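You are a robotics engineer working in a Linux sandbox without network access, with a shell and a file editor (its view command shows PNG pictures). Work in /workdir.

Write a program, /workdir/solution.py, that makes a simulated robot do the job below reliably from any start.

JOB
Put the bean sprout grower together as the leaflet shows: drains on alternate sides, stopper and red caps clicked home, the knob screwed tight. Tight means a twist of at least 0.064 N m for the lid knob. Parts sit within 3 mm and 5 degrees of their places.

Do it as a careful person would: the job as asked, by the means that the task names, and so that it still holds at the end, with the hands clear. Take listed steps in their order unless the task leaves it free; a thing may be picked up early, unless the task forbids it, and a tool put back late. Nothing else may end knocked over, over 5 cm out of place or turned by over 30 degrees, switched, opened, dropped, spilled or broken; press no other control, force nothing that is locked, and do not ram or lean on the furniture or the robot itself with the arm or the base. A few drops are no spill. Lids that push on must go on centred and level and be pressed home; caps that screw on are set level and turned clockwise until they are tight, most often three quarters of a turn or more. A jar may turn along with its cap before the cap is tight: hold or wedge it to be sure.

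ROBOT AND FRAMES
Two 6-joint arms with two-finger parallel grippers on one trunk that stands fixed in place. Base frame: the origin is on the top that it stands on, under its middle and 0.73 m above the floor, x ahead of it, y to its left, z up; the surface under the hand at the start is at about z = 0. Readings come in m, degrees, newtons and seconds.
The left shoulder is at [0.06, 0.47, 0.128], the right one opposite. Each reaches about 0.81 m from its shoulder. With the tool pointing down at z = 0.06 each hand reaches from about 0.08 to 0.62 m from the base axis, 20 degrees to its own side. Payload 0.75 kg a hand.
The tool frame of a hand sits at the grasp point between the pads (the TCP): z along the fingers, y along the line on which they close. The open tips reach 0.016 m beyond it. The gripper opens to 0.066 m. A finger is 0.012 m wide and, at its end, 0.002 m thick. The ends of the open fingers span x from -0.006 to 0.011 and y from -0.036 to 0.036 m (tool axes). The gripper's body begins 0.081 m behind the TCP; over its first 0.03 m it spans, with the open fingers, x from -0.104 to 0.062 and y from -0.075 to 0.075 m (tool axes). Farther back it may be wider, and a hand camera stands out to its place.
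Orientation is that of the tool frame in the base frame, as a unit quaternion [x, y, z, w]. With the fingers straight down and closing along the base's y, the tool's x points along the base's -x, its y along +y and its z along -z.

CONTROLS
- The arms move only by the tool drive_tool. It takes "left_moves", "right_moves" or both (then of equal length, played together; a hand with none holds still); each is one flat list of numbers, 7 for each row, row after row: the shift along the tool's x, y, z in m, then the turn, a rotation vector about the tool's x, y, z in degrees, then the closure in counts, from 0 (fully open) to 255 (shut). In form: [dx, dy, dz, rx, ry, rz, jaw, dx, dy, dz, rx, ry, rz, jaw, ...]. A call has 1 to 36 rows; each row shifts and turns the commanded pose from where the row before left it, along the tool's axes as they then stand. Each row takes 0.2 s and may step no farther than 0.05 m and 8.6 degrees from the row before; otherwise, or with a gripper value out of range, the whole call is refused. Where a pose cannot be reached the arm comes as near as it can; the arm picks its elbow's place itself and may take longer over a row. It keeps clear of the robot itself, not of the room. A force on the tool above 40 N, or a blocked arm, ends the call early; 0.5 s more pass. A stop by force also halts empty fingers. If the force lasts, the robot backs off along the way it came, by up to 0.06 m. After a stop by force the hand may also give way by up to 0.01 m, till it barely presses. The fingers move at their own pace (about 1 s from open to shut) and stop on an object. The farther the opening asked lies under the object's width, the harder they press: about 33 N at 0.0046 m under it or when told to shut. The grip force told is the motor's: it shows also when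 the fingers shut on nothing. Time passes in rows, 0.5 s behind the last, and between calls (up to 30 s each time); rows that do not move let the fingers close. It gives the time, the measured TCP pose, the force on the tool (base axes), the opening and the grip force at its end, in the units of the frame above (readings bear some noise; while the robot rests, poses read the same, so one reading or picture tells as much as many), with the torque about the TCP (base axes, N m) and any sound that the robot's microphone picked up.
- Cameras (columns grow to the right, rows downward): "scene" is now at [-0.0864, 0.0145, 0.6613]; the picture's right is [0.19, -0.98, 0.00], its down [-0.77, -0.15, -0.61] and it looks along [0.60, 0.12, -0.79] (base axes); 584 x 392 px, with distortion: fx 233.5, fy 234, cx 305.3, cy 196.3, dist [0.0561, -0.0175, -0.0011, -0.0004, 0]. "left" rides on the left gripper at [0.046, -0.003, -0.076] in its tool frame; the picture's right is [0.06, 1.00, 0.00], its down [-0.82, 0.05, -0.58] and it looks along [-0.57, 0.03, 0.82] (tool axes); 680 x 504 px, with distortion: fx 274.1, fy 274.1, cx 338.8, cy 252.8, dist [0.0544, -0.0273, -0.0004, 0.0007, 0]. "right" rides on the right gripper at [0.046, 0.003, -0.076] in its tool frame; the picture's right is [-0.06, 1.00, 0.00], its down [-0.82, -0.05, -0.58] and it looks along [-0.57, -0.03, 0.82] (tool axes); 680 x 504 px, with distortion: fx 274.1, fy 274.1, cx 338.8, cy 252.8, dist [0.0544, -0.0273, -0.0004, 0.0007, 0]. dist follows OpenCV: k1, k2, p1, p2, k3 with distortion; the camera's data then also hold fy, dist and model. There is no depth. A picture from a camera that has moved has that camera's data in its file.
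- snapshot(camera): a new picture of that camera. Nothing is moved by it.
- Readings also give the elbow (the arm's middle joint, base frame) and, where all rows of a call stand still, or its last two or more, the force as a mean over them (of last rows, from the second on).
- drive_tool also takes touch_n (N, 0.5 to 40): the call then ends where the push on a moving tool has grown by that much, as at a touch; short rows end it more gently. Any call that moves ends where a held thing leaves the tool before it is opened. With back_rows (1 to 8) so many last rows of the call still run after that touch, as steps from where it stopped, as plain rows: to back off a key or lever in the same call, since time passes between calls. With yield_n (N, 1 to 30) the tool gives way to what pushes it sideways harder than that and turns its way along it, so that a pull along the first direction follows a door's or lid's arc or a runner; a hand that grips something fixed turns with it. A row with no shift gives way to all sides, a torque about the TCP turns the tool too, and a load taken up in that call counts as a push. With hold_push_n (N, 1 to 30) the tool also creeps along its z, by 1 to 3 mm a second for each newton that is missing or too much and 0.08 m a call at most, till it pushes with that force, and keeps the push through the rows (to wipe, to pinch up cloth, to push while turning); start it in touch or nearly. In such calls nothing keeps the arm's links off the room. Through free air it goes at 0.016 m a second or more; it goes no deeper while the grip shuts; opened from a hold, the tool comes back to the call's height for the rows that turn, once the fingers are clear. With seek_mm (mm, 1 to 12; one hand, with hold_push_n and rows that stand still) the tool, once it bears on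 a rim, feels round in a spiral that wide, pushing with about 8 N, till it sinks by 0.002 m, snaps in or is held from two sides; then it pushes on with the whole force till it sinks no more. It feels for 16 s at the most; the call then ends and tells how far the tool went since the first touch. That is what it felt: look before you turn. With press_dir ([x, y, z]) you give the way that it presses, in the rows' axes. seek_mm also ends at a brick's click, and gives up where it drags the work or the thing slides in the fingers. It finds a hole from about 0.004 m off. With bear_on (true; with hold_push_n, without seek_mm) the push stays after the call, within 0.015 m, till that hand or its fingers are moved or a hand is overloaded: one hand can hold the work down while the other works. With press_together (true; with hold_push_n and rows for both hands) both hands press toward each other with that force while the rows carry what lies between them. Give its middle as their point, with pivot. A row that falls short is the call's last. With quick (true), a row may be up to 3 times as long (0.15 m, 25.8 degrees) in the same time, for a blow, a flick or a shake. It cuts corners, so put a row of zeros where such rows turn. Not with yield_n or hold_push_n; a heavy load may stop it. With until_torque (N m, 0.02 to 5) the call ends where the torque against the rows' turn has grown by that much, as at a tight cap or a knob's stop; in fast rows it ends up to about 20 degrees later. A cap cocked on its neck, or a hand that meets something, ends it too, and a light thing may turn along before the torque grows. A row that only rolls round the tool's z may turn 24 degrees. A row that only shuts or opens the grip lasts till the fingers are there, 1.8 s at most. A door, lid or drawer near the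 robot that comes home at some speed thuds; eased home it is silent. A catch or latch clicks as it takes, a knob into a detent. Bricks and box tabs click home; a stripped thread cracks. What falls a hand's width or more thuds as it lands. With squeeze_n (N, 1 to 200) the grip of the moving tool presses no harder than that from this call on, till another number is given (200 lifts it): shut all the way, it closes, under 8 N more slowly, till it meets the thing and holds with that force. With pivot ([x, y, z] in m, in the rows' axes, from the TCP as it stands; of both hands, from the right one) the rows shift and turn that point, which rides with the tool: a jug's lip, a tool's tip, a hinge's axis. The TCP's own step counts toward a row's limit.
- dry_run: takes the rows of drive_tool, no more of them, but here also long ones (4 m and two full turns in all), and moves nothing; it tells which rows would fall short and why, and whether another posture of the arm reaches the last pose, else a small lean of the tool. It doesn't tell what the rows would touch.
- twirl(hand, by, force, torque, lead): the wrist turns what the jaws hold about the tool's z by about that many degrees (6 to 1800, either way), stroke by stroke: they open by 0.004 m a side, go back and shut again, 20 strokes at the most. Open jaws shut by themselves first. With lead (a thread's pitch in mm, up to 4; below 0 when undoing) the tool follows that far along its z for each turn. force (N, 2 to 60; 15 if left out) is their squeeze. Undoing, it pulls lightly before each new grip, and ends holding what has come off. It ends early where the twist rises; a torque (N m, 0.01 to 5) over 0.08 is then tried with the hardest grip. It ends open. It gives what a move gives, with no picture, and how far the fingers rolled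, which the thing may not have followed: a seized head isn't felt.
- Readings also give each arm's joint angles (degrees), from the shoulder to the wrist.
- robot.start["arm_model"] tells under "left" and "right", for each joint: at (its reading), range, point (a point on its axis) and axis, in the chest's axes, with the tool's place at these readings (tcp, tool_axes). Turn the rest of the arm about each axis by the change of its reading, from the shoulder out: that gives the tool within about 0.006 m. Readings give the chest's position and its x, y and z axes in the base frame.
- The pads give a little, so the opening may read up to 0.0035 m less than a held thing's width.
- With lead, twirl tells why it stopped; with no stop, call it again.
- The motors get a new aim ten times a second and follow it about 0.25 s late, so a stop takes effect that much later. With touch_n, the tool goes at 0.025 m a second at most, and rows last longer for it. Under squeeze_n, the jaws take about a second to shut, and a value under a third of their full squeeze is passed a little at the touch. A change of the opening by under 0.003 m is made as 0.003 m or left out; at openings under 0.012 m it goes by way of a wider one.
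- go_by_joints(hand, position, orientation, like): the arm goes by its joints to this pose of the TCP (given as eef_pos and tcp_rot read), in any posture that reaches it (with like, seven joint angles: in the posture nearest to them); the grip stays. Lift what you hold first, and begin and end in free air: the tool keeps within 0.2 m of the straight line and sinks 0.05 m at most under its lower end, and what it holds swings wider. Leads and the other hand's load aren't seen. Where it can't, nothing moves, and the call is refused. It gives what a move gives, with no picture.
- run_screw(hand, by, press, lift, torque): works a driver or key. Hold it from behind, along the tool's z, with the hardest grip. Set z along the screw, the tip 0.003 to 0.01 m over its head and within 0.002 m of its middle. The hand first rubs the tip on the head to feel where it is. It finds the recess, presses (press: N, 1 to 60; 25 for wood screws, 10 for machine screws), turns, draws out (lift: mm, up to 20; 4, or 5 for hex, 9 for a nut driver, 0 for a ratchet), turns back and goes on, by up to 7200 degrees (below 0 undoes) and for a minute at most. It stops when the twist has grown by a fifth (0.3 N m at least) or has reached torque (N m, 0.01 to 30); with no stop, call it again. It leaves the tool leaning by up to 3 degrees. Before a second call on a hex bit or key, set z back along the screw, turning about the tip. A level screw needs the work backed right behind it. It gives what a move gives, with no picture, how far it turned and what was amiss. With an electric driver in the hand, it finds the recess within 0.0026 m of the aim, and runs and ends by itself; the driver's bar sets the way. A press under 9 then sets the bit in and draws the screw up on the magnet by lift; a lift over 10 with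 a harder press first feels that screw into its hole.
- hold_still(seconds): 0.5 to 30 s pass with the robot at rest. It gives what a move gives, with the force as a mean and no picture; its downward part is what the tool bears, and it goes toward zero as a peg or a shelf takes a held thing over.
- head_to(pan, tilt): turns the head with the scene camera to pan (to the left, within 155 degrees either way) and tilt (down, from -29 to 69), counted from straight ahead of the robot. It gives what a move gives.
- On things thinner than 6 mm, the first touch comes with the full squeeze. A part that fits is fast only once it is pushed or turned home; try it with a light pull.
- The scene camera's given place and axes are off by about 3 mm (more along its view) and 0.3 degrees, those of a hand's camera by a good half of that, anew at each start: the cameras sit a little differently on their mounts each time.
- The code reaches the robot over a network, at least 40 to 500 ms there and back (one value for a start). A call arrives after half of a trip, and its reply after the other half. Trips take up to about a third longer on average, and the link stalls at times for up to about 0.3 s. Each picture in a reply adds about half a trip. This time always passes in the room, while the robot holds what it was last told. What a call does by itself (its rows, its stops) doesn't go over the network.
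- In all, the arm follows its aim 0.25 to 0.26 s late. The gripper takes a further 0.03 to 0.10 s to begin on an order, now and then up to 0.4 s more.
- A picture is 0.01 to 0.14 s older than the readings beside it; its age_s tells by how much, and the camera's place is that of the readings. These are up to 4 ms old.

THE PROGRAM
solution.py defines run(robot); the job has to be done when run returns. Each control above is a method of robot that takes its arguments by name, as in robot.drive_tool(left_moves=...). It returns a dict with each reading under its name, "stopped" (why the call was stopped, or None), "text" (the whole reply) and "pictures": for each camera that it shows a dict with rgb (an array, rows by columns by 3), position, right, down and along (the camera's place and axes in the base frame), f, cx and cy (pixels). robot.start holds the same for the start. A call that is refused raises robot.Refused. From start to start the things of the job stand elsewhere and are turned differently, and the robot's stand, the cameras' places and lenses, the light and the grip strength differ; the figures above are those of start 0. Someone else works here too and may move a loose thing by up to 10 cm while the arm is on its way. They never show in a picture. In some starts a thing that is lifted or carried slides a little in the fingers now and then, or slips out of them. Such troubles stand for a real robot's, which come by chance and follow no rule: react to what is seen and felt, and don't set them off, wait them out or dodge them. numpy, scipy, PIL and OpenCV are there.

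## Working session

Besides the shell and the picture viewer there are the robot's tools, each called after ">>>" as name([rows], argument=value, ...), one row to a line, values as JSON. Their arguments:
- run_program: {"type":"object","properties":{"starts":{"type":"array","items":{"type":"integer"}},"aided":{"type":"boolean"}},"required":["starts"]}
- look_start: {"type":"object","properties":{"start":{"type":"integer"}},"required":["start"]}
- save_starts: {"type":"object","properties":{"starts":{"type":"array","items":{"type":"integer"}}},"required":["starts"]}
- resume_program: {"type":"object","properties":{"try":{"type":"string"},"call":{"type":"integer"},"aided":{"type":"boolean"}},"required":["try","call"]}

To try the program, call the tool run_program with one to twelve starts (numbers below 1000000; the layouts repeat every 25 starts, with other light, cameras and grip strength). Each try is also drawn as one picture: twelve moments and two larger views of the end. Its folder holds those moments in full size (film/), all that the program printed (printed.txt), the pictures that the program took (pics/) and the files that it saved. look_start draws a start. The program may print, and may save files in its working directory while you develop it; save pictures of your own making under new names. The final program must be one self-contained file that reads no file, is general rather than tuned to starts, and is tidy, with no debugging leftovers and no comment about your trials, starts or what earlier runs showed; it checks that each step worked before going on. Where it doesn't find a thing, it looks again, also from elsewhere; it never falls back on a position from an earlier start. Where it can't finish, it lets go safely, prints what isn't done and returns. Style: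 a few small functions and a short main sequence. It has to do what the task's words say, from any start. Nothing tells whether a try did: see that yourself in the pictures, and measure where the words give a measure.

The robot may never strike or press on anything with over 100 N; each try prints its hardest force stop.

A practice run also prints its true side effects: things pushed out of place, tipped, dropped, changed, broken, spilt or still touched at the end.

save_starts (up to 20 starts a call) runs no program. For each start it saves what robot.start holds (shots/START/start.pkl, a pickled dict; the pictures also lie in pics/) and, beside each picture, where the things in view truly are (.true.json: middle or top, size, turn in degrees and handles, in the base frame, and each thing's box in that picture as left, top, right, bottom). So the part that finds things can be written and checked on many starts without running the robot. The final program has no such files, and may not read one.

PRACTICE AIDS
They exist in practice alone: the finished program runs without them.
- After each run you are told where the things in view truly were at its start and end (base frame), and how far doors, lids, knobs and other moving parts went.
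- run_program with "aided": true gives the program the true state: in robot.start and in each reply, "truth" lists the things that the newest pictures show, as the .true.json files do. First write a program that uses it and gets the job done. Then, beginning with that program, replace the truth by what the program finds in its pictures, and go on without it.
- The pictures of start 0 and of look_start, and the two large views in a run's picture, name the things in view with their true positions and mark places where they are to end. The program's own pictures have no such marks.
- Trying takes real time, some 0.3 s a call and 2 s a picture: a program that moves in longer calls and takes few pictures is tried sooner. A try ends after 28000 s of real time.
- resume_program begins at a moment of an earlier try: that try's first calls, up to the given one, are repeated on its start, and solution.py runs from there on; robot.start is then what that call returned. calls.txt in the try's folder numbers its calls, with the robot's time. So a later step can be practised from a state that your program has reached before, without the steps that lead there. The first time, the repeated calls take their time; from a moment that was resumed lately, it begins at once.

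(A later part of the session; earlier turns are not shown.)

```bash
cd /workdir; cat src/e_arm.py src/f_bench.py
```

```text
# ---------------------------------------------------------------- arms

OPEN = 66.0
TIGHT = 0.12  # N m
SHOULDER, WRIST = np.eye(6)[1], np.eye(6)[3:]
DOWN = pose(ry=180)
JOINT_LIMITS = np.array([[-170, -95, 30, -140, 15, -168], [170, 66, 165, 140, 118, 168]])


def hand_spheres(width):
    """Balls (x, y, z, radius) in the tool frame that fill a hand."""
    fingers = [(2, side * (width / 2 + y), z, r) for side in (-1, 1)
               for y, z, r in ((0, 10, 6), (3, -4, 10), (7, -28, 17), (10, -56, 26))]
    return np.array(fingers + [(-6, -48, -102, 33), (-6, 48, -102, 33), (-6, 0, -102, 33), (48, 0, -90, 17),
                               (-55, 0, -118, 36), (-90, 0, -118, 36), (0, 0, -155, 45), (0, 0, -210, 50)])


class Trouble(Exception):
    """A step has not worked, and may be tried again."""


class Stopped(Trouble):
    """A move has ended early."""

    def __init__(self, message, reason):
        super().__init__(message)
        self.reason = reason


class Unreachable(Trouble):
    """No hand can both take a part and put it in its place."""


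class Stuck(Exception):
    """The job cannot be finished."""


class Arm:
    """An arm that is led in true poses, making up for the friction in its joints.

    A joint stays put while its command lies within a band round its reading, so each is
    commanded to the edge of that band in the way it is to go. The bands are learnt as it moves."""

    def __init__(self, robot, side):
        self.robot, self.side, self.camera = robot, side, HandCamera(robot, side)
        self.band = np.array([[-0.15, -1.2, -0.5, -0.05, -0.9, -0.3], [0.2, 0.4, 0.5, 0.2, -0.5, 0.1]])
        self.opening, self.load, self.grip, self.snapped = OPEN, None, None, False
        self.read(robot.start)
        self.command = backward(side, pose(*tool_reading(robot.start, side)[:3, 3]) @ DOWN)

    def read(self, reply):
        self.joints = backward(self.side, tool_reading(reply, self.side))
        self.width = reply[self.side + "_grip_width"] * 1000
        self.snapped |= "snap" in reply["text"]
        return reply

    @property
    def tool(self):
        return self.camera.true_tool(self.joints)

    def fingers(self):
        return Fingers(self.width), self.tool

    def spheres(self, joints, width=None):
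        """The hand and the forearm at these joint angles, as balls in the base frame."""
        T, balls = self.camera.true_tool(joints), hand_spheres(self.opening if width is None else width)
        elbow = SHOULDERS[self.side] + spin(2, joints[0]) @ spin(1, joints[1]) @ UPPER_ARM
        forearm = np.linspace(T[:3, 3] - HAND * T[:3, 2], elbow, 6)[1:]
        return np.r_[carry_balls(T, balls), np.c_[forearm, np.full(5, 40)]]

    def loaded(self, joints):
        """The arm's balls together with some for the part that it holds."""
        if self.load is None:
            return self.spheres(joints)
        T = self.camera.true_tool(joints) @ self.grip
        return np.r_[self.spheres(joints), carry_balls(T, self.load.shape.balls)]

    def line(self, start, goal, step):
        """Joint angles along a straight line of the tool from one set of them to another."""
        a, b = self.camera.true_tool(start), self.camera.true_tool(goal)
        count = int(max(norm((a - b)[:3, 3]) / step, norm(vector(inv(a) @ b)[3:]) / 8,
                        abs(goal - start).max() / 8)) + 1
        path = []
        for t in np.arange(1, count + 1) / count:
            T = self.camera.true_tool(start + t * (goal - start))
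            T[:3, 3] = (a + t * (b - a))[:3, 3]
            path.append(np.clip(self.camera.joints_for(T), JOINT_LIMITS[0] - 5, JOINT_LIMITS[1] + 5))
        return path

    def send(self, commands, **options):
        """Plays commanded joint angles as rows."""
        jaw = float(np.clip((OPEN - self.opening) / OPEN * 255, 0, 255))
        rows = []
        for command in commands:
            step = inv(forward(self.side, self.command)) @ forward(self.side, command)
            shift, turn = np.split(vector(step), 2)
            count = int(max(norm(shift) / 49.5, norm(turn) / 8.5)) + 1
            for k in range(count):
                back = pose(0, 0, 0, *(-turn * k / count))[:3, :3]
                rows.append([*(back @ shift / count / 1000), *(turn / count), jaw])
            self.command = command
        for first in range(0, len(rows), 36):
            moves = {self.side + "_moves": np.ravel(rows[first:first + 36]).tolist()}
            reply = self.read(self.robot.drive_tool(**moves, **options))
            if reply["stopped"] or "out of reach" in reply["text"]:
                self.rest(reply)
                raise Stopped(f"the {self.side} arm has not got there", reply["stopped"] or "")
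        return reply

    def rest(self, reply):
        """Commands the arm to where it is, after a call that has left its command elsewhere."""
        T = forward(self.side, self.joints)
        self.command = self.joints
        if "pose is now the measured one" not in reply["text"]:
            with contextlib.suppress(self.robot.Refused):
                self.read(self.robot.go_by_joints(hand=self.side, position=(T[:3, 3] / 1000).tolist(),
                                                  orientation=Rotation.from_matrix(T[:3, :3]).as_quat().tolist()))

    def follow(self, path, learn=0.3):
        """Leads the joints along a path. The bands are shifted by a share of what they then fall short."""
        at, way, lead = self.joints, np.zeros(6), self.command - self.joints
        commands = []
        for joints in path + path[-1:]:
            moving = abs(joints - at) > 0.06
            way = np.where(moving, np.sign(joints - at), way)
            lead = np.where(moving, np.where(way > 0, self.band[1], self.band[0]), lead)
            at = np.where(moving, joints, at)
            commands.append(at + lead)
        reply = self.send(commands)
        self.band += learn * np.clip(at - self.joints, -0.6, 0.6) * np.array([way < 0, way > 0])
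        return reply

    def lead(self, poses, step, **options):
        """Moves the tool through poses along straight lines."""
        stops = [self.joints] + [self.camera.joints_for(T) for T in poses]
        return self.follow([joints for a, b in zip(stops, stops[1:]) for joints in self.line(a, b, step)], **options)

    def move(self, T, step=45, **options):
        return self.lead([T], step, **options)

    def settle(self, T, within=0.6, tries=5):
        """Moves till the readings put the tool at a pose."""
        for _ in range(tries):
            miss = vector(inv(T) @ self.tool)
            if norm(miss[:3]) < within and norm(miss[3:]) < 0.7 * within:
                return
            self.move(T, 20, learn=0.7)

    def set_jaws(self, opening):
        """Opens or shuts the fingers, and waits till they are there or press on something."""
        self.opening = opening
        for _ in range(3):
            if self.send([self.command])[self.side + "_finger_force"] > 15 > opening or abs(self.width - opening) < 2.5:
                return

    def push(self, depth):
        """Commands the tool deeper than before, so that it presses harder on what it stands on."""
        lead = self.camera.joints_for(pose(z=-depth) @ self.tool) - self.joints
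        return self.send([self.command + lead] * 2)

    def twist(self, angle, step):
        """Rolls the tool clockwise. True if what it holds has stopped it by the torque of a tight screw."""
        try:
            self.send([self.command + k * step * WRIST[2] for k in range(1, max(2, int(angle / step) + 1))],
                      until_torque=TIGHT)
        except Stopped as stop:
            return "torque" in stop.reason
        return False

    def ease(self):
        """Stops pressing."""
        return self.send([self.joints + self.band.mean(0)])

    def hold(self, part):
        """Notes how a part, as last seen, lies in the fingers."""
        self.load, self.grip = part, inv(self.tool) @ part.T

    @property
    def carried(self):
        """The pose of the part in the hand."""
        return self.tool @ self.grip

    def holding_at(self, T):
        """The tool pose that holds the load at a pose."""
        return T @ inv(self.grip)

    def swung(self, joints, z):
        """The joint angles after the shoulder alone has brought the load to a height."""
        for _ in range(3):
            at = (self.camera.true_tool(joints) @ self.grip)[:3, 3]
            joints = joints + SHOULDER * np.degrees((at[2] - z) / norm((at - SHOULDERS[self.side])[:2]))
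        return joints

    def landing(self, joints, goal):
        """How the load would miss a goal if the shoulder alone lowered it."""
        return vector(inv(goal) @ self.camera.true_tool(self.swung(joints, goal[2, 3])) @ self.grip)

    def poised(self, goal, gap):
        """The joint angles that hold the load a gap over a goal, a swing of the shoulder away."""
        return self.swung(self.camera.joints_for(self.holding_at(goal)), goal[2, 3] + gap)

    def aim(self, goal, gap, within):
        """Brings the load's landing onto a goal, by the wrist alone when little is left to do."""
        for _ in range(5):
            miss = self.landing(self.joints, goal)
            note("    aim", miss, "gap %.1f" % (self.carried[2, 3] - goal[2, 3]))
            if (abs(miss) < within).all():
                return
            if norm(miss[:2]) > 3.5 or (abs(miss[3:5]) > within[3:5]).any():
                self.follow(self.line(self.joints, self.poised(goal, gap + 2), 10))
            else:
                self.trim(goal, -miss * (abs(miss) > 0.6 * within))

    def trim(self, goal, change):
        """Shifts and turns the load's landing in the plane of a goal, by the wrist alone."""
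        miss, planar = self.landing(self.joints, goal), [0, 1, 5]
        slopes = np.transpose([self.landing(self.joints + turn, goal) - miss for turn in WRIST])
        self.follow([self.joints + np.linalg.solve(slopes[planar], change[planar]) @ WRIST])

    def sink(self, z):
        """Lowers the load by the shoulder alone, so that the other joints add no error."""
        goal = self.swung(self.joints, z)
        count = int(abs(self.carried[2, 3] - z) / 3) + 1
        return self.follow(list(np.linspace(self.joints, goal, count + 1)[1:]), learn=0)
# ---------------------------------------------------------------- the bench

KIT = {BASIN: 1, LID: 1, BLUE: 1, MESH: 3, GREEN: 3, STOPPER: 1, CAP: 4, KNOB: 1}
CLUTTER_HEIGHT = 275
TRUNK = np.array([(0, 0, z, 40.0) for z in range(20, 700, 40)])


class Bench:
    """The robot and what it knows of the parts."""

    def __init__(self, robot):
        self.robot, self.head = robot, Camera(robot, "scene")
        self.left, self.right = self.arms = Arm(robot, "left"), Arm(robot, "right")
        self.parts, self.sightings, self.overviews = [], [], [self.head.picture(robot.start["pictures"]["scene"])]
        self.clutter, self.stack, self.misses, self.random = [], [], [], np.random.default_rng(1)

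    def other(self, arm):
        return self.right if arm is self.left else self.left

    def nearest_arm(self, point):
        return min(self.arms, key=lambda arm: norm(SHOULDERS[arm.side] - point))

    def of(self, shape):
        return [part for part in self.parts if part.shape is shape]

    def loose(self, shape):
        """The parts of a kind still to be fitted; one that is in the way or askew on the stack comes first."""
        parts = [part for part in self.of(shape) if part not in self.stack]
        return [part for part in parts if part.z > 0 or part.in_the_way] or parts

    def solids(self, *but):
        return [(p.shape, p.T) for p in self.parts if p not in but] + [arm.fingers() for arm in self.arms]

    def map_clutter(self):
        """Marks, in each overview, what is neither table nor a part; wider, as its sides may look like table."""
        self.clutter = []
        for picture in self.overviews:
            r, g, b = cv2.split(picture.smooth)
            mask = np.uint8(~((r > 1.15 * g) & (r < 1.5 * g) & (b < 0.6 * r) & (b > 0.3 * r)))
            for part in self.parts:
                half, top = part.shape.half + 10, part.shape.height + 5
                corners = np.array(list(itertools.product((-half, half), (-half, half), (0, top))))
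                cv2.fillConvexPoly(mask, cv2.convexHull(np.int32(picture.pixels(carry(part.T, corners)))), 0)
            mask = cv2.morphologyEx(mask, cv2.MORPH_OPEN, np.ones((5, 5), np.uint8))
            mask = cv2.dilate(mask, np.ones((1, 21), np.uint8))
            self.clutter.append((picture, cv2.distanceTransform(1 - mask, cv2.DIST_L2, 3)))

    def clutter_gap(self, balls):
        """The gap between balls and clutter, which may be wherever a ball and its foot both show it."""
        gap = np.full(len(balls), -np.inf if self.clutter else np.inf)
        for (picture, distance), points in itertools.product(self.clutter, (balls[:, :3], balls[:, :3] * (1, 1, 0))):
            size = norm(points - picture.place[:3, 3], axis=1) / picture.shot["f"]
            gap = np.maximum(gap, sample(distance, picture.pixels(points)) * size - balls[:, 3])
        return gap

    def crowding(self, balls, ignore=(), others=None, berth=0):
        """A cost for how near balls come to the parts, to clutter and to other balls; the stack gets a berth."""
        centres, radii = balls[:, :3], balls[:, 3]
        gaps = [part.gap(balls) - berth * (part in self.stack) for part in self.parts if part not in ignore]
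        lows = centres[:, 2] - radii
        gaps.append(np.maximum(self.clutter_gap(balls) + 4, lows - CLUTTER_HEIGHT).min())
        gaps.append(lows[radii > 12].min(initial=99))
        robot = TRUNK if others is None else np.r_[TRUNK, others]
        gaps.append((norm(centres[:, None] - robot[:, :3], axis=2) - radii[:, None] - robot[:, 3]).min() - 15)
        return (np.maximum(12 - np.array(gaps), 0) ** 2).sum() / 30

    def hazard(self, arm, T, width=None, ignore=(), others=None):
        """A cost for holding the tool at a pose; over 10 is unfit."""
        joints = arm.camera.joints_for(T)
        margin = np.minimum(joints - JOINT_LIMITS[0], JOINT_LIMITS[1] - joints)
        if margin.min() < 0:
            return 1000.0
        return (np.maximum(14 - margin, 0) ** 2).sum() / 50 + self.crowding(arm.spheres(joints, width), ignore, others)

    def travel(self, arm, T, ignore=(), descent=0):
        """Goes to a pose by the first way that is clear, which may end in a slow descent."""
        above = lifted(arm, T, T[2, 3] + descent) if descent else T
        others, best = self.other(arm).spheres(self.other(arm).joints), None
        for via in detours(arm, above):
            stops = [arm.joints] + [arm.camera.joints_for(U) for U in via + [above]]
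            legs = [arm.line(a, b, 45) for a, b in zip(stops, stops[1:])]
            path = [joints for leg in legs for joints in leg + leg[-1:]]
            crowds = [self.crowding(arm.loaded(joints), ignore, others, 8) for joints in [arm.joints] + path]
            cost = sum(crowds[1:-2]) + len(path) / 4
            cost += np.maximum(abs(path - JOINT_LIMITS.mean(0)) - np.ptp(JOINT_LIMITS, axis=0) / 2, 0).sum()
            if best is None or cost < best[0]:
                best = cost, path, max(crowds) - max(crowds[0], crowds[-1])
            if cost < len(path) / 4 + 0.2:
                break
        _, path, worst = best
        note("  travel", arm.side, len(path), "cost %.1f" % (best[0] - len(path) / 4), "%.1f" % worst)
        if worst > 12:
            raise Trouble(f"the {arm.side} arm has no clear way")
        return arm.follow(path + arm.line(path[-1], arm.camera.joints_for(T), 8) if descent else path[:-1])

    def look(self, arm, target, distance, slant=(0, 20), others=None, near=None, screens=()):
        """A hand's picture of a target from a distance, at a slant from straight above."""
        best = 25, None
        near = arm.joints if near is None else near
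        for _ in range(400):
            bearing, roll, pitch, pan, lean = self.random.uniform((-180, -180, 15, -15, slant[0]),
                                                                  (180, 180, 19, 15, slant[1]))
            aim = pose(ry=pitch) @ pose(rx=pan)
            eye = (pose(*target, rz=bearing) @ pose(ry=lean) @ pose(z=distance, rz=roll - bearing)
                   @ DOWN @ aim)
            T = eye @ pose(*-arm.camera.mount[:3, 3])
            cost = tilt_of(T @ DOWN) / 20 + abs(arm.camera.joints_for(T) - near).max() / 60
            if cost < best[0]:
                cost += 10 * hidden(target + 0.8 * GREEN.balls[:, :3] * (1.8, 1.8, 0), eye[:3, 3], screens).mean()
                best = min(best, (cost + self.hazard(arm, T, OPEN, others=others), T), key=lambda b: b[0])
        note("  look", arm.side, "%.1f" % best[0])
        if best[1] is None:
            raise Trouble(f"the {arm.side} hand has no clear place to look from")
        arm.opening = OPEN
        self.travel(arm, best[1])
        return arm.camera.picture()

    def park(self, arm):
        """Takes an arm out of the other's way and of the scene camera's view."""
        side = np.sign(SHOULDERS[arm.side][1])
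        T = pose(270, side * 350, 290, rz=-side * 45) @ DOWN
        if norm((arm.tool - T)[:3, 3]) > 40:
            self.travel(arm, T)

    def vacant(self, shape, T):
        """Whether no known part stands where one of this kind is seen."""
        return all(apart(T, p.T) > 0.85 * (shape.half + p.shape.half) for p in self.parts)

    def add(self, shape, fits):
        """Takes up the parts found that are still missing."""
        for fit in fits:
            if self.vacant(shape, fit.T) and len(self.of(shape)) < KIT[shape]:
                self.parts.append(Part(shape, level(fit.T)))

    def views(self, around):
        """Pictures of ever more of the table: near a place, from the head, then patch by patch."""
        spots = [np.array([x, y, 0]) for x in (400, 220) for y in (0, 170, -170, 340, -340)]
        for spot in [around, None] + sorted(spots, key=lambda spot: norm(spot - around)):
            arm = None if spot is None else self.nearest_arm(spot)
            with contextlib.suppress(Trouble):
                for idle in self.arms:
                    if idle is not arm:
                        self.park(idle)
                yield self.head.picture() if arm is None else self.look(arm, spot, 290, (0, 35))

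    def hunt(self, shape, around):
        """Takes up a part of this kind that stands where none is known."""
        for picture in self.views(around * (1, 1, 0)):
            for fit in search(picture, shape, self.solids()):
                if self.vacant(shape, fit.T) and sum(apart(fit.T, T) < 10 for T in self.misses) < 2:
                    note("  hunted", shape.name, vector(fit.T), "score %.2f" % fit.score)
                    return self.parts.append(Part(shape, level(fit.T)))
        raise Trouble(f"the {shape.name} is not to be seen")

    def seek(self, shape):
        """The loose parts of a kind; if none is known, the table is searched from its middle outward."""
        if not self.loose(shape):
            self.hunt(shape, np.array([350, 0, 0]))
        return self.loose(shape)

    def overview(self):
        """Finds the large parts with the scene camera."""
        picture = self.head.picture()
        self.overviews.append(picture)
        for shape in KIT:
            if not shape.round:
                self.add(shape, search(picture, shape, []))
        self.sightings += sight_parts(self.head, picture, self.parts, (1, 1, 1, 0.1, 0.1, 0.1), [])
        self.map_clutter()

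    def sight(self, arm, picture, spread):
        """Calibrates an arm by a picture of its camera."""
        self.sightings += sight_parts(arm.camera, picture, self.parts, spread, [arm.fingers()])
        calibrate(self.sightings)

    def survey(self):
        self.robot.head_to(pan=0, tilt=58)
        for arm in self.arms:
            self.park(arm)
        self.overview()
        basin, shots = self.seek(BASIN)[0].T[:3, 3], []
        for arm in self.arms:
            nearest = sorted((p.T[:3, 3] for p in self.parts), key=lambda at: -at[1] * SHOULDERS[arm.side][1])
            own = np.mean(nearest[:5], axis=0)
            views = [(own, 300, (0, 20), -90), (basin + (110, 0, 0), 310, (0, 20), 0),
                     (basin + (0, 0, 30), 240, (35, 45), 90), (own, 250, (0, 20), 130)]
            for k, (target, distance, slant, roll) in enumerate(views):
                with contextlib.suppress(Trouble):
                    picture = self.look(arm, target, distance, slant, near=np.r_[arm.joints[:5], roll])
                    self.sight(arm, picture, (7, 7, 7, 3, 3, 3) if k < 3 else (4, 4, 4, 1, 1, 1))
                    shots.append((arm, picture.shot))
            self.park(arm)
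        for shape in (STOPPER, CAP, KNOB):
            fits = []
            for arm, shot in shots:
                picture = arm.camera.picture(shot)
                fingers = Fingers(OPEN), picture.place @ inv(arm.camera.mount)
                fits += search(picture, shape, self.solids() + [fingers])
            self.add(shape, sorted(fits, key=lambda fit: -fit.score * fit.count))
        self.map_clutter()


def lifted(arm, T, height):
    """A tool pose raised to a height, and drawn in as far as the arm's reach demands."""
    T = pose(z=height - T[2, 3]) @ T
    wrist = T[:3, 3] - HAND * T[:3, 2] - SHOULDERS[arm.side]
    room = np.sqrt(max(580 ** 2 - wrist[2] ** 2, 0))
    return pose(*(wrist[:2] * min(0, room / norm(wrist[:2]) - 1))) @ T


def detours(arm, T):
    """Lists of poses to pass on the way to a pose: none, ever higher ones, then some to the side."""
    yield []
    for rise in (0, 30, 60, 100, 150, 200):
        height = max(arm.tool[2, 3], T[2, 3]) + rise
        yield [lifted(arm, U, height) for U in (arm.tool, T) if U[2, 3] < height - 5]
    for rise, bearing in itertools.product((40, 120), range(0, 360, 45)):
        middle = arm.camera.true_tool((arm.joints + arm.camera.joints_for(T)) / 2)
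        middle[:3, 3] = (arm.tool + T)[:3, 3] / 2 + spin(2, bearing) @ (130, 0, 0)
        yield [lifted(arm, middle, middle[2, 3] + rise)]
```

>>> run_program(starts=[307,310,312,313,314,315,316,317,318,319,320,321], aided=true)

```text
start 307: the program ran to its end; ended at 773 s after 456 calls; force stops 0; side effects: none; picture: runs/031_start307/film.png
truly, at the start (base frame, m): drip basin middle [0.246, -0.066, 0.028], turned -91.0 degrees; sprouting tray middle [0.173, 0.113, 0.022], turned -103.0 degrees; seed mesh middle [0.239, -0.219, 0.012], turned -81.0 degrees; sprouting tray middle [0.23, 0.298, 0.022], turned -80.0 degrees; seed mesh middle [0.214, -0.397, 0.012], turned -66.0 degrees; sprouting tray middle [0.446, 0.126, 0.022], turned -89.0 degrees; seed mesh middle [0.422, -0.242, 0.012], turned -88.0 degrees; watering tray middle [0.458, 0.304, 0.022], turned -99.0 degrees; grower lid middle [0.407, -0.384, 0.018], turned -91.0 degrees; basin stopper middle [0.497, -0.032, 0.017], turned -84.0 degrees; siphon cap middle [0.44, 0.001, 0.012], turned -77.0 degrees; siphon cap middle [0.449, -0.051, 0.012], turned -119.0 degrees; siphon cap middle [0.413, -0.044, 0.012], turned -91.0 degrees; siphon cap middle [0.462, -0.096, 0.012], turned -85.0 degrees; lid knob middle [0.352, -0.053, 0.013], turned -66.0 degrees; sprout grower leaflet middle [0.659, -0.176, 0.133], turned -98.0 degrees
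truly, at the end (base frame, m): drip basin middle [0.208, -0.045, 0.028], turned -90.0 degrees; sprouting tray middle [0.209, -0.044, 0.071], turned -90.0 degrees; sprouting tray middle [0.209, -0.043, 0.109], turned 90.0 degrees; sprouting tray middle [0.209, -0.043, 0.147], turned -90.0 degrees; watering tray middle [0.209, -0.042, 0.185], turned 90.0 degrees; grower lid middle [0.209, -0.042, 0.219], turned -90.0 degrees; lid knob middle [0.209, -0.042, 0.238], turned -36.0 degrees; mung bean tin middle [0.342, 0.46, 0.067], turned -90.0 degrees; rinsing jug middle [0.351, -0.56, 0.06], turned -90.0 degrees
Trying again: the stopper is not in the fingers.
The grower is put together.

start 310: the program ran to its end; ended at 944 s after 457 calls; force stops 0; side effects: none; picture: runs/031_start310/film.png
truly, at the start (base frame, m): drip basin middle [0.279, -0.051, 0.028], turned -102.0 degrees; sprouting tray middle [0.204, 0.128, 0.022], turned -97.0 degrees; seed mesh middle [0.191, -0.223, 0.012], turned -80.0 degrees; sprouting tray middle [0.201, 0.291, 0.022], turned -99.0 degrees; seed mesh middle [0.237, -0.396, 0.012], turned -83.0 degrees; sprouting tray middle [0.388, 0.12, 0.022], turned -82.0 degrees; seed mesh middle [0.388, -0.235, 0.012], turned -116.0 degrees; watering tray middle [0.499, 0.29, 0.022], turned -110.0 degrees; grower lid middle [0.463, -0.405, 0.018], turned -73.0 degrees; basin stopper middle [0.482, 0.009, 0.017], turned -70.0 degrees; siphon cap middle [0.438, 0.018, 0.012], turned -92.0 degrees; siphon cap middle [0.418, -0.033, 0.012], turned -79.0 degrees; siphon cap middle [0.388, 0.004, 0.012], turned -100.0 degrees; siphon cap middle [0.409, -0.095, 0.012], turned -101.0 degrees; lid knob middle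 [0.475, -0.065, 0.013], turned -87.0 degrees; sprout grower leaflet middle [0.646, -0.047, 0.133], turned -96.0 degrees
truly, at the end (base frame, m): drip basin middle [0.206, -0.033, 0.028], turned -104.0 degrees; sprouting tray middle [0.206, -0.033, 0.071], turned -104.0 degrees; sprouting tray middle [0.206, -0.031, 0.147], turned -104.0 degrees; sprouting tray middle [0.206, -0.032, 0.109], turned 75.0 degrees; watering tray middle [0.206, -0.031, 0.185], turned 76.0 degrees; grower lid middle [0.206, -0.031, 0.219], turned -104.0 degrees; lid knob middle [0.206, -0.031, 0.238], turned -63.0 degrees; mung bean tin middle [0.342, 0.46, 0.067], turned -90.0 degrees; rinsing jug middle [0.351, -0.56, 0.06], turned -90.0 degrees
The grower is put together.

start 312: the program ran to its end; ended at 724 s after 435 calls; force stops 0; side effects: none; picture: runs/031_start312/film.png
truly, at the start (base frame, m): drip basin middle [0.268, -0.001, 0.028], turned -83.0 degrees; sprouting tray middle [0.242, 0.175, 0.022], turned -93.0 degrees; seed mesh middle [0.263, -0.163, 0.012], turned -80.0 degrees; sprouting tray middle [0.251, 0.353, 0.022], turned -78.0 degrees; seed mesh middle [0.258, -0.325, 0.012], turned -60.0 degrees; sprouting tray middle [0.43, 0.17, 0.022], turned -97.0 degrees; seed mesh middle [0.449, -0.153, 0.012], turned -97.0 degrees; watering tray middle [0.425, 0.364, 0.022], turned -93.0 degrees; grower lid middle [0.482, -0.325, 0.018], turned -103.0 degrees; basin stopper middle [0.515, 0.056, 0.017], turned -76.0 degrees; siphon cap middle [0.462, 0.036, 0.012], turned -91.0 degrees; siphon cap middle [0.37, 0.03, 0.012], turned -103.0 degrees; siphon cap middle [0.412, -0.057, 0.012], turned -72.0 degrees; siphon cap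 middle [0.42, -0.003, 0.012], turned -69.0 degrees; lid knob middle [0.498, -0.026, 0.013], turned -82.0 degrees; mung bean tin middle [0.342, 0.51, 0.067], turned -90.0 degrees
truly, at the end (base frame, m): drip basin middle [0.203, -0.018, 0.028], turned -89.0 degrees; sprouting tray middle [0.203, -0.018, 0.071], turned -90.0 degrees; sprouting tray middle [0.203, -0.018, 0.109], turned 90.0 degrees; sprouting tray middle [0.203, -0.018, 0.147], turned -90.0 degrees; watering tray middle [0.203, -0.017, 0.185], turned 90.0 degrees; grower lid middle [0.202, -0.017, 0.219], turned -90.0 degrees; lid knob middle [0.202, -0.017, 0.238], turned -52.0 degrees; mung bean tin middle [0.342, 0.51, 0.067], turned -90.0 degrees; rinsing jug middle [0.351, -0.51, 0.06], turned -90.0 degrees
The grower is put together.

start 313: the program ran to its end; ended at 806 s after 452 calls; force stops 0; side effects: none; picture: runs/031_start313/film.png
truly, at the start (base frame, m): drip basin middle [0.282, -0.004, 0.028], turned -88.0 degrees; sprouting tray middle [0.197, 0.157, 0.022], turned -91.0 degrees; seed mesh middle [0.254, -0.165, 0.012], turned -84.0 degrees; sprouting tray middle [0.242, 0.344, 0.022], turned -79.0 degrees; seed mesh middle [0.225, -0.36, 0.012], turned -91.0 degrees; sprouting tray middle [0.368, 0.177, 0.022], turned -78.0 degrees; seed mesh middle [0.464, -0.164, 0.012], turned -101.0 degrees; watering tray middle [0.458, 0.359, 0.022], turned -99.0 degrees; grower lid middle [0.415, -0.329, 0.018], turned -91.0 degrees; basin stopper middle [0.476, 0.129, 0.017], turned -59.0 degrees; siphon cap middle [0.381, 0.055, 0.012], turned -70.0 degrees; siphon cap middle [0.44, 0.051, 0.012], turned -95.0 degrees; siphon cap middle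 [0.395, -0.045, 0.012], turned -89.0 degrees; siphon cap middle [0.379, -0.007, 0.012], turned -78.0 degrees; lid knob middle [0.463, 0.002, 0.013], turned -99.0 degrees; mung bean tin middle [0.342, 0.51, 0.067], turned -90.0 degrees
truly, at the end (base frame, m): drip basin middle [0.204, -0.016, 0.028], turned -90.0 degrees; sprouting tray middle [0.204, -0.016, 0.071], turned -90.0 degrees; sprouting tray middle [0.204, -0.016, 0.147], turned -91.0 degrees; sprouting tray middle [0.204, -0.016, 0.109], turned 89.0 degrees; watering tray middle [0.204, -0.016, 0.185], turned 88.0 degrees; grower lid middle [0.204, -0.015, 0.219], turned -92.0 degrees; lid knob middle [0.204, -0.015, 0.238], turned -30.0 degrees; mung bean tin middle [0.342, 0.51, 0.067], turned -90.0 degrees; rinsing jug middle [0.351, -0.51, 0.06], turned -90.0 degrees
The grower is put together.

start 314: the program ran to its end; ended at 814 s after 418 calls; force stops 0; side effects: none; picture: runs/031_start314/film.png
truly, at the start (base frame, m): drip basin middle [0.258, -0.012, 0.028], turned -81.0 degrees; sprouting tray middle [0.204, 0.167, 0.022], turned -86.0 degrees; seed mesh middle [0.22, -0.172, 0.012], turned -103.0 degrees; sprouting tray middle [0.258, 0.351, 0.022], turned -105.0 degrees; seed mesh middle [0.239, -0.337, 0.012], turned -67.0 degrees; sprouting tray middle [0.378, 0.155, 0.022], turned -86.0 degrees; seed mesh middle [0.42, -0.148, 0.012], turned -88.0 degrees; watering tray middle [0.46, 0.363, 0.022], turned -100.0 degrees; grower lid middle [0.401, -0.312, 0.018], turned -90.0 degrees; basin stopper middle [0.449, 0.049, 0.017], turned -93.0 degrees; siphon cap middle [0.37, 0.041, 0.012], turned -89.0 degrees; siphon cap middle [0.409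, 0.018, 0.012], turned -97.0 degrees; siphon cap middle [0.395, -0.045, 0.012], turned -109.0 degrees; siphon cap middle [0.452, -0.06, 0.012], turned -90.0 degrees; lid knob middle [0.462, -0.021, 0.013], turned -91.0 degrees; sprout grower leaflet middle [0.65, -0.049, 0.133], turned -75.0 degrees
truly, at the end (base frame, m): drip basin middle [0.207, -0.015, 0.028], turned -88.0 degrees; sprouting tray middle [0.207, -0.015, 0.071], turned -89.0 degrees; sprouting tray middle [0.208, -0.015, 0.147], turned -90.0 degrees; sprouting tray middle [0.207, -0.015, 0.109], turned 91.0 degrees; watering tray middle [0.208, -0.014, 0.185], turned 90.0 degrees; grower lid middle [0.208, -0.013, 0.219], turned -90.0 degrees; lid knob middle [0.208, -0.013, 0.238], turned -4.0 degrees; mung bean tin middle [0.342, 0.51, 0.067], turned -90.0 degrees; rinsing jug middle [0.351, -0.51, 0.06], turned -90.0 degrees
The grower is put together.

start 315: the program ran to its end; ended at 870 s after 431 calls; force stops 0; side effects: none; picture: runs/031_start315/film.png
truly, at the start (base frame, m): drip basin middle [0.282, 0.009, 0.028], turned -107.0 degrees; sprouting tray middle [0.245, 0.181, 0.022], turned -96.0 degrees; seed mesh middle [0.243, -0.169, 0.012], turned -72.0 degrees; sprouting tray middle [0.248, 0.351, 0.022], turned -97.0 degrees; seed mesh middle [0.237, -0.345, 0.012], turned -63.0 degrees; sprouting tray middle [0.403, 0.181, 0.022], turned -92.0 degrees; seed mesh middle [0.397, -0.158, 0.012], turned -86.0 degrees; watering tray middle [0.467, 0.34, 0.022], turned -87.0 degrees; grower lid middle [0.408, -0.324, 0.018], turned -99.0 degrees; basin stopper middle [0.475, 0.065, 0.017], turned -120.0 degrees; siphon cap middle [0.419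, 0.066, 0.012], turned -99.0 degrees; siphon cap middle [0.399, 0.022, 0.012], turned -95.0 degrees; siphon cap middle [0.419, -0.023, 0.012], turned -108.0 degrees; siphon cap middle [0.447, -0.066, 0.012], turned -112.0 degrees; lid knob middle [0.474, 0.003, 0.013], turned -75.0 degrees; sprout grower leaflet middle [0.628, -0.037, 0.133], turned -93.0 degrees
truly, at the end (base frame, m): drip basin middle [0.209, -0.019, 0.028], turned -87.0 degrees; sprouting tray middle [0.209, -0.019, 0.071], turned -88.0 degrees; sprouting tray middle [0.209, -0.018, 0.109], turned 92.0 degrees; sprouting tray middle [0.209, -0.018, 0.147], turned -88.0 degrees; watering tray middle [0.208, -0.017, 0.185], turned 93.0 degrees; grower lid middle [0.208, -0.018, 0.219], turned -87.0 degrees; lid knob middle [0.208, -0.018, 0.238], turned -88.0 degrees; mung bean tin middle [0.342, 0.51, 0.067], turned -90.0 degrees; rinsing jug middle [0.351, -0.51, 0.06], turned -90.0 degrees
The grower is put together.

start 316: the program ran to its end; ended at 886 s after 477 calls; force stops 0; side effects: none; picture: runs/031_start316/film.png
truly, at the start (base frame, m): drip basin middle [0.277, 0.012, 0.028], turned -79.0 degrees; sprouting tray middle [0.224, 0.187, 0.022], turned -91.0 degrees; seed mesh middle [0.187, -0.17, 0.012], turned -95.0 degrees; sprouting tray middle [0.253, 0.338, 0.022], turned -89.0 degrees; seed mesh middle [0.221, -0.352, 0.012], turned -57.0 degrees; sprouting tray middle [0.405, 0.183, 0.022], turned -94.0 degrees; seed mesh middle [0.429, -0.199, 0.012], turned -84.0 degrees; watering tray middle [0.427, 0.356, 0.022], turned -87.0 degrees; grower lid middle [0.469, -0.357, 0.018], turned -81.0 degrees; basin stopper middle [0.504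, 0.043, 0.017], turned -96.0 degrees; siphon cap middle [0.453, 0.024, 0.012], turned -78.0 degrees; siphon cap middle [0.417, -0.08, 0.012], turned -103.0 degrees; siphon cap middle [0.326, -0.105, 0.012], turned -120.0 degrees; siphon cap middle [0.503, -0.03, 0.012], turned -114.0 degrees; lid knob middle [0.491, -0.106, 0.013], turned -88.0 degrees; mung bean tin middle [0.342, 0.51, 0.067], turned -90.0 degrees
truly, at the end (base frame, m): drip basin middle [0.199, -0.02, 0.028], turned -90.0 degrees; sprouting tray middle [0.199, -0.019, 0.071], turned -91.0 degrees; sprouting tray middle [0.199, -0.019, 0.147], turned -91.0 degrees; sprouting tray middle [0.199, -0.019, 0.109], turned 89.0 degrees; watering tray middle [0.199, -0.018, 0.185], turned 89.0 degrees; grower lid middle [0.2, -0.018, 0.219], turned -91.0 degrees; lid knob middle [0.2, -0.018, 0.238], turned -13.0 degrees; mung bean tin middle [0.342, 0.51, 0.067], turned -90.0 degrees; rinsing jug middle [0.351, -0.51, 0.06], turned -90.0 degrees
The grower is put together.

start 317: the program ran to its end; ended at 945 s after 476 calls; force stops 1, the hardest at 46 N; side effects: none; picture: runs/031_start317/film.png
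truly, at the start (base frame, m): drip basin middle [0.307, -0.064, 0.028], turned -90.0 degrees; sprouting tray middle [0.138, 0.045, 0.022], turned -71.0 degrees; seed mesh middle [0.219, -0.235, 0.012], turned -89.0 degrees; sprouting tray middle [0.165, 0.294, 0.022], turned -83.0 degrees; seed mesh middle [0.252, -0.414, 0.012], turned -87.0 degrees; sprouting tray middle [0.324, 0.121, 0.022], turned -96.0 degrees; seed mesh middle [0.417, -0.213, 0.012], turned -94.0 degrees; watering tray middle [0.386, 0.277, 0.022], turned -87.0 degrees; grower lid middle [0.458, -0.384, 0.018], turned -49.0 degrees; basin stopper middle [0.489, 0.049, 0.017], turned -75.0 degrees; siphon cap middle [0.423, 0.051, 0.012], turned -98.0 degrees; siphon cap middle [0.438, -0.002, 0.012], turned -114.0 degrees; siphon cap middle [0.409, -0.125, 0.012], turned -93.0 degrees; siphon cap middle [0.322, -0.24, 0.012], turned -88.0 degrees; lid knob middle [0.46, -0.049, 0.013], turned -78.0 degrees; sprout grower leaflet middle [0.651, 0.025, 0.133], turned -81.0 degrees
truly, at the end (base frame, m): drip basin middle [0.198, -0.017, 0.028], turned -90.0 degrees; sprouting tray middle [0.185, -0.018, 0.112], turned 90.0 degrees; sprouting tray middle [0.188, -0.018, 0.15], turned -90.0 degrees; sprouting tray middle [0.197, -0.017, 0.071], turned -90.0 degrees; watering tray middle [0.19, -0.018, 0.188], turned 90.0 degrees; grower lid middle [0.192, -0.019, 0.222], turned -90.0 degrees; lid knob middle [0.193, -0.019, 0.241], turned -124.0 degrees; mung bean tin middle [0.342, 0.46, 0.067], turned -90.0 degrees; rinsing jug middle [0.351, -0.56, 0.06], turned -90.0 degrees
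The grower is put together.

start 318: the program ran to its end; ended at 1050 s after 613 calls; force stops 1, the hardest at 41 N; side effects: none; picture: runs/031_start318/film.png
truly, at the start (base frame, m): drip basin middle [0.306, 0.018, 0.028], turned -90.0 degrees; sprouting tray middle [0.124, 0.153, 0.022], turned -70.0 degrees; seed mesh middle [0.151, -0.047, 0.012], turned -92.0 degrees; sprouting tray middle [0.243, 0.326, 0.022], turned -103.0 degrees; seed mesh middle [0.206, -0.24, 0.012], turned -107.0 degrees; sprouting tray middle [0.403, 0.181, 0.022], turned -89.0 degrees; seed mesh middle [0.367, -0.164, 0.012], turned -83.0 degrees; watering tray middle [0.408, 0.363, 0.022], turned -95.0 degrees; grower lid middle [0.409, -0.357, 0.018], turned -103.0 degrees; basin stopper middle [0.453, 0.083, 0.017], turned -85.0 degrees; siphon cap middle [0.309, 0.158, 0.012], turned -97.0 degrees; siphon cap middle [0.405, 0.076, 0.012], turned -107.0 degrees; siphon cap middle [0.404, -0.005, 0.012], turned -62.0 degrees; siphon cap middle [0.435, -0.045, 0.012], turned -76.0 degrees; lid knob middle [0.452, 0.004, 0.013], turned -77.0 degrees; sprout grower leaflet middle [0.626, -0.063, 0.133], turned -98.0 degrees
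truly, at the end (base frame, m): drip basin middle [0.222, -0.137, 0.028], turned -90.0 degrees; sprouting tray middle [0.223, -0.137, 0.071], turned -89.0 degrees; sprouting tray middle [0.223, -0.136, 0.147], turned -90.0 degrees; sprouting tray middle [0.223, -0.136, 0.109], turned 91.0 degrees; watering tray middle [0.224, -0.135, 0.185], turned 90.0 degrees; grower lid middle [0.224, -0.134, 0.219], turned -90.0 degrees; lid knob middle [0.224, -0.134, 0.238], turned -106.0 degrees; mung bean tin middle [0.342, 0.51, 0.067], turned -90.0 degrees; rinsing jug middle [0.351, -0.51, 0.06], turned -90.0 degrees
Trying again: the green tray does not sit.
Trying again: the green tray is not to be seen.
Trying again: the left arm has not got there.
Trying again: the right arm has no clear way.
The grower is put together.

start 319: the program ran to its end; ended at 785 s after 438 calls; force stops 0; side effects: none; picture: runs/031_start319/film.png
truly, at the start (base frame, m): drip basin middle [0.275, -0.055, 0.028], turned -98.0 degrees; sprouting tray middle [0.203, 0.124, 0.022], turned -76.0 degrees; seed mesh middle [0.229, -0.229, 0.012], turned -92.0 degrees; sprouting tray middle [0.201, 0.312, 0.022], turned -75.0 degrees; seed mesh middle [0.248, -0.377, 0.012], turned -83.0 degrees; sprouting tray middle [0.388, 0.106, 0.022], turned -92.0 degrees; seed mesh middle [0.382, -0.238, 0.012], turned -88.0 degrees; watering tray middle [0.383, 0.279, 0.022], turned -105.0 degrees; grower lid middle [0.463, -0.412, 0.018], turned -99.0 degrees; basin stopper middle [0.491, 0.026, 0.017], turned -82.0 degrees; siphon cap middle [0.389, -0.007, 0.012], turned -92.0 degrees; siphon cap middle [0.403, -0.044, 0.012], turned -91.0 degrees; siphon cap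 middle [0.404, -0.128, 0.012], turned -62.0 degrees; siphon cap middle [0.447, -0.154, 0.012], turned -79.0 degrees; lid knob middle [0.454, -0.062, 0.013], turned -101.0 degrees; sprout grower leaflet middle [0.629, -0.014, 0.133], turned -89.0 degrees
truly, at the end (base frame, m): drip basin middle [0.206, -0.041, 0.028], turned -92.0 degrees; sprouting tray middle [0.205, -0.04, 0.071], turned -93.0 degrees; sprouting tray middle [0.205, -0.04, 0.147], turned -94.0 degrees; sprouting tray middle [0.205, -0.04, 0.109], turned 87.0 degrees; watering tray middle [0.206, -0.04, 0.185], turned 86.0 degrees; grower lid middle [0.206, -0.039, 0.219], turned -94.0 degrees; lid knob middle [0.206, -0.039, 0.238], turned -30.0 degrees; mung bean tin middle [0.342, 0.46, 0.067], turned -90.0 degrees; rinsing jug middle [0.351, -0.56, 0.06], turned -90.0 degrees
Trying again: the blue tray is not in the fingers.
The grower is put together.

start 320: the program ran to its end; ended at 804 s after 483 calls; force stops 0; side effects: none; picture: runs/031_start320/film.png
truly, at the start (base frame, m): drip basin middle [0.292, -0.055, 0.028], turned -103.0 degrees; sprouting tray middle [0.227, 0.133, 0.022], turned -92.0 degrees; seed mesh middle [0.245, -0.225, 0.012], turned -93.0 degrees; sprouting tray middle [0.226, 0.308, 0.022], turned -85.0 degrees; seed mesh middle [0.25, -0.367, 0.012], turned -76.0 degrees; sprouting tray middle [0.377, 0.11, 0.022], turned -92.0 degrees; seed mesh middle [0.391, -0.224, 0.012], turned -88.0 degrees; watering tray middle [0.418, 0.286, 0.022], turned -91.0 degrees; grower lid middle [0.472, -0.406, 0.018], turned -74.0 degrees; basin stopper middle [0.479, 0.032, 0.017], turned -85.0 degrees; siphon cap middle [0.423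, 0.0, 0.012], turned -94.0 degrees; siphon cap middle [0.415, -0.043, 0.012], turned -97.0 degrees; siphon cap middle [0.416, -0.092, 0.012], turned -82.0 degrees; siphon cap middle [0.403, -0.14, 0.012], turned -104.0 degrees; lid knob middle [0.488, -0.042, 0.013], turned -79.0 degrees; mung bean tin middle [0.342, 0.46, 0.067], turned -90.0 degrees
truly, at the end (base frame, m): drip basin middle [0.208, -0.023, 0.028], turned -91.0 degrees; sprouting tray middle [0.208, -0.023, 0.071], turned -92.0 degrees; sprouting tray middle [0.208, -0.023, 0.109], turned 88.0 degrees; sprouting tray middle [0.209, -0.024, 0.147], turned -92.0 degrees; watering tray middle [0.209, -0.024, 0.185], turned 87.0 degrees; grower lid middle [0.208, -0.024, 0.219], turned -93.0 degrees; lid knob middle [0.208, -0.024, 0.238], turned -60.0 degrees; mung bean tin middle [0.342, 0.46, 0.067], turned -90.0 degrees; rinsing jug middle [0.351, -0.56, 0.06], turned -90.0 degrees
Trying again: the lid is not in the fingers.
The grower is put together.

start 321: the program ran to its end; ended at 880 s after 458 calls; force stops 0; side effects: none; picture: runs/031_start321/film.png
truly, at the start (base frame, m): drip basin middle [0.291, -0.01, 0.028], turned -85.0 degrees; sprouting tray middle [0.201, 0.172, 0.022], turned -74.0 degrees; seed mesh middle [0.196, -0.163, 0.012], turned -91.0 degrees; sprouting tray middle [0.244, 0.352, 0.022], turned -119.0 degrees; seed mesh middle [0.195, -0.346, 0.012], turned -107.0 degrees; sprouting tray middle [0.381, 0.18, 0.022], turned -98.0 degrees; seed mesh middle [0.377, -0.164, 0.012], turned -91.0 degrees; watering tray middle [0.411, 0.352, 0.022], turned -85.0 degrees; grower lid middle [0.444, -0.36, 0.018], turned -95.0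 degrees; basin stopper middle [0.472, 0.06, 0.017], turned -119.0 degrees; siphon cap middle [0.397, 0.056, 0.012], turned -100.0 degrees; siphon cap middle [0.411, 0.015, 0.012], turned -96.0 degrees; siphon cap middle [0.406, -0.021, 0.012], turned -92.0 degrees; siphon cap middle [0.474, -0.067, 0.012], turned -87.0 degrees; lid knob middle [0.471, -0.002, 0.013], turned -70.0 degrees; sprout grower leaflet middle [0.614, -0.026, 0.133], turned -89.0 degrees
truly, at the end (base frame, m): drip basin middle [0.21, -0.014, 0.028], turned -87.0 degrees; sprouting tray middle [0.21, -0.014, 0.071], turned -87.0 degrees; sprouting tray middle [0.209, -0.015, 0.109], turned 93.0 degrees; sprouting tray middle [0.209, -0.015, 0.147], turned -87.0 degrees; watering tray middle [0.21, -0.016, 0.185], turned 93.0 degrees; grower lid middle [0.21, -0.016, 0.219], turned -87.0 degrees; lid knob middle [0.21, -0.016, 0.238], turned -64.0 degrees; mung bean tin middle [0.342, 0.51, 0.067], turned -90.0 degrees; rinsing jug middle [0.351, -0.51, 0.06], turned -90.0 degrees
The grower is put together.
```

```bash
cd /workdir/runs/031_start317; grep -n "=====\|TROUBLE\|#" notes.txt | cut -c1-220 | head -60
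```

```text
32:   # 33 drive_tool stopped in row 3 (right hand): the force on the tool passed its limit at 46 N (the readings are from after the stop); the commanded pose is now the measured one ['stopped in row 3 (right hand): the 
64:===== stopper 71
94:   # 108 drive_tool None ['heard: snap']
96:===== green tray 111
119:===== mesh 131
141:===== cap 152
159:   # 170 drive_tool None ['heard: snap']
161:===== green tray 173
184:===== mesh 195
203:===== cap 213
223:   # 234 drive_tool None ['heard: snap']
225:===== green tray 237
263:===== mesh 271
287:===== cap 294
309:   # 325 drive_tool None ['heard: snap']
311:===== blue tray 328
334:===== cap 348
352:   # 373 drive_tool None ['heard: snap']
354:===== lid 376
378:===== knob 403
399:   # 464 drive_tool stopped in row 26 (right hand): the torque grew by the amount asked; the commanded pose is now the measured one ['stopped in row 26 (right hand): the torque grew by the amount asked; the commanded
401:   # 472 drive_tool stopped in row 4 (right hand): the torque grew by the amount asked; the commanded pose is now the measured one ['stopped in row 4 (right hand): the torque grew by the amount asked; the commanded p
```

```bash
cd /workdir/runs/031_start318; grep -n "=====\|TROUBLE\|#" notes.txt | cut -c1-220 | head -70
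```

```text
39:===== stopper 47
59:   # 74 drive_tool None ['heard: snap']
61:===== green tray 77
90:===== mesh 103
115:===== cap 126
137:   # 148 drive_tool None ['heard: snap']
139:===== green tray 151
169:  TROUBLE the green tray does not sit 176
212:  TROUBLE the green tray is not to be seen 216
242:   # 241 drive_tool stopped in row 4 (left hand): the force on the tool passed its limit at 41 N (the readings are from after the stop); the commanded pose is now the measured one ['stopped in row 4 (left hand): the 
243:  TROUBLE the left arm has not got there 241
280:===== mesh 285
304:===== cap 309
330:   # 338 drive_tool None ['heard: snap']
332:===== green tray 341
349:  TROUBLE the right arm has no clear way 355
383:===== mesh 391
410:===== cap 416
434:   # 449 drive_tool None ['heard: snap']
436:===== blue tray 452
466:===== cap 481
500:   # 521 drive_tool None ['heard: snap']
502:===== lid 524
523:===== knob 544
543:   # 600 drive_tool stopped in row 28 (right hand): the torque grew by the amount asked; the commanded pose is now the measured one ['stopped in row 28 (right hand): the torque grew by the amount asked; the commanded
545:   # 609 drive_tool stopped in row 5 (right hand): the torque grew by the amount asked; the commanded pose is now the measured one ['stopped in row 5 (right hand): the torque grew by the amount asked; the commanded p
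```

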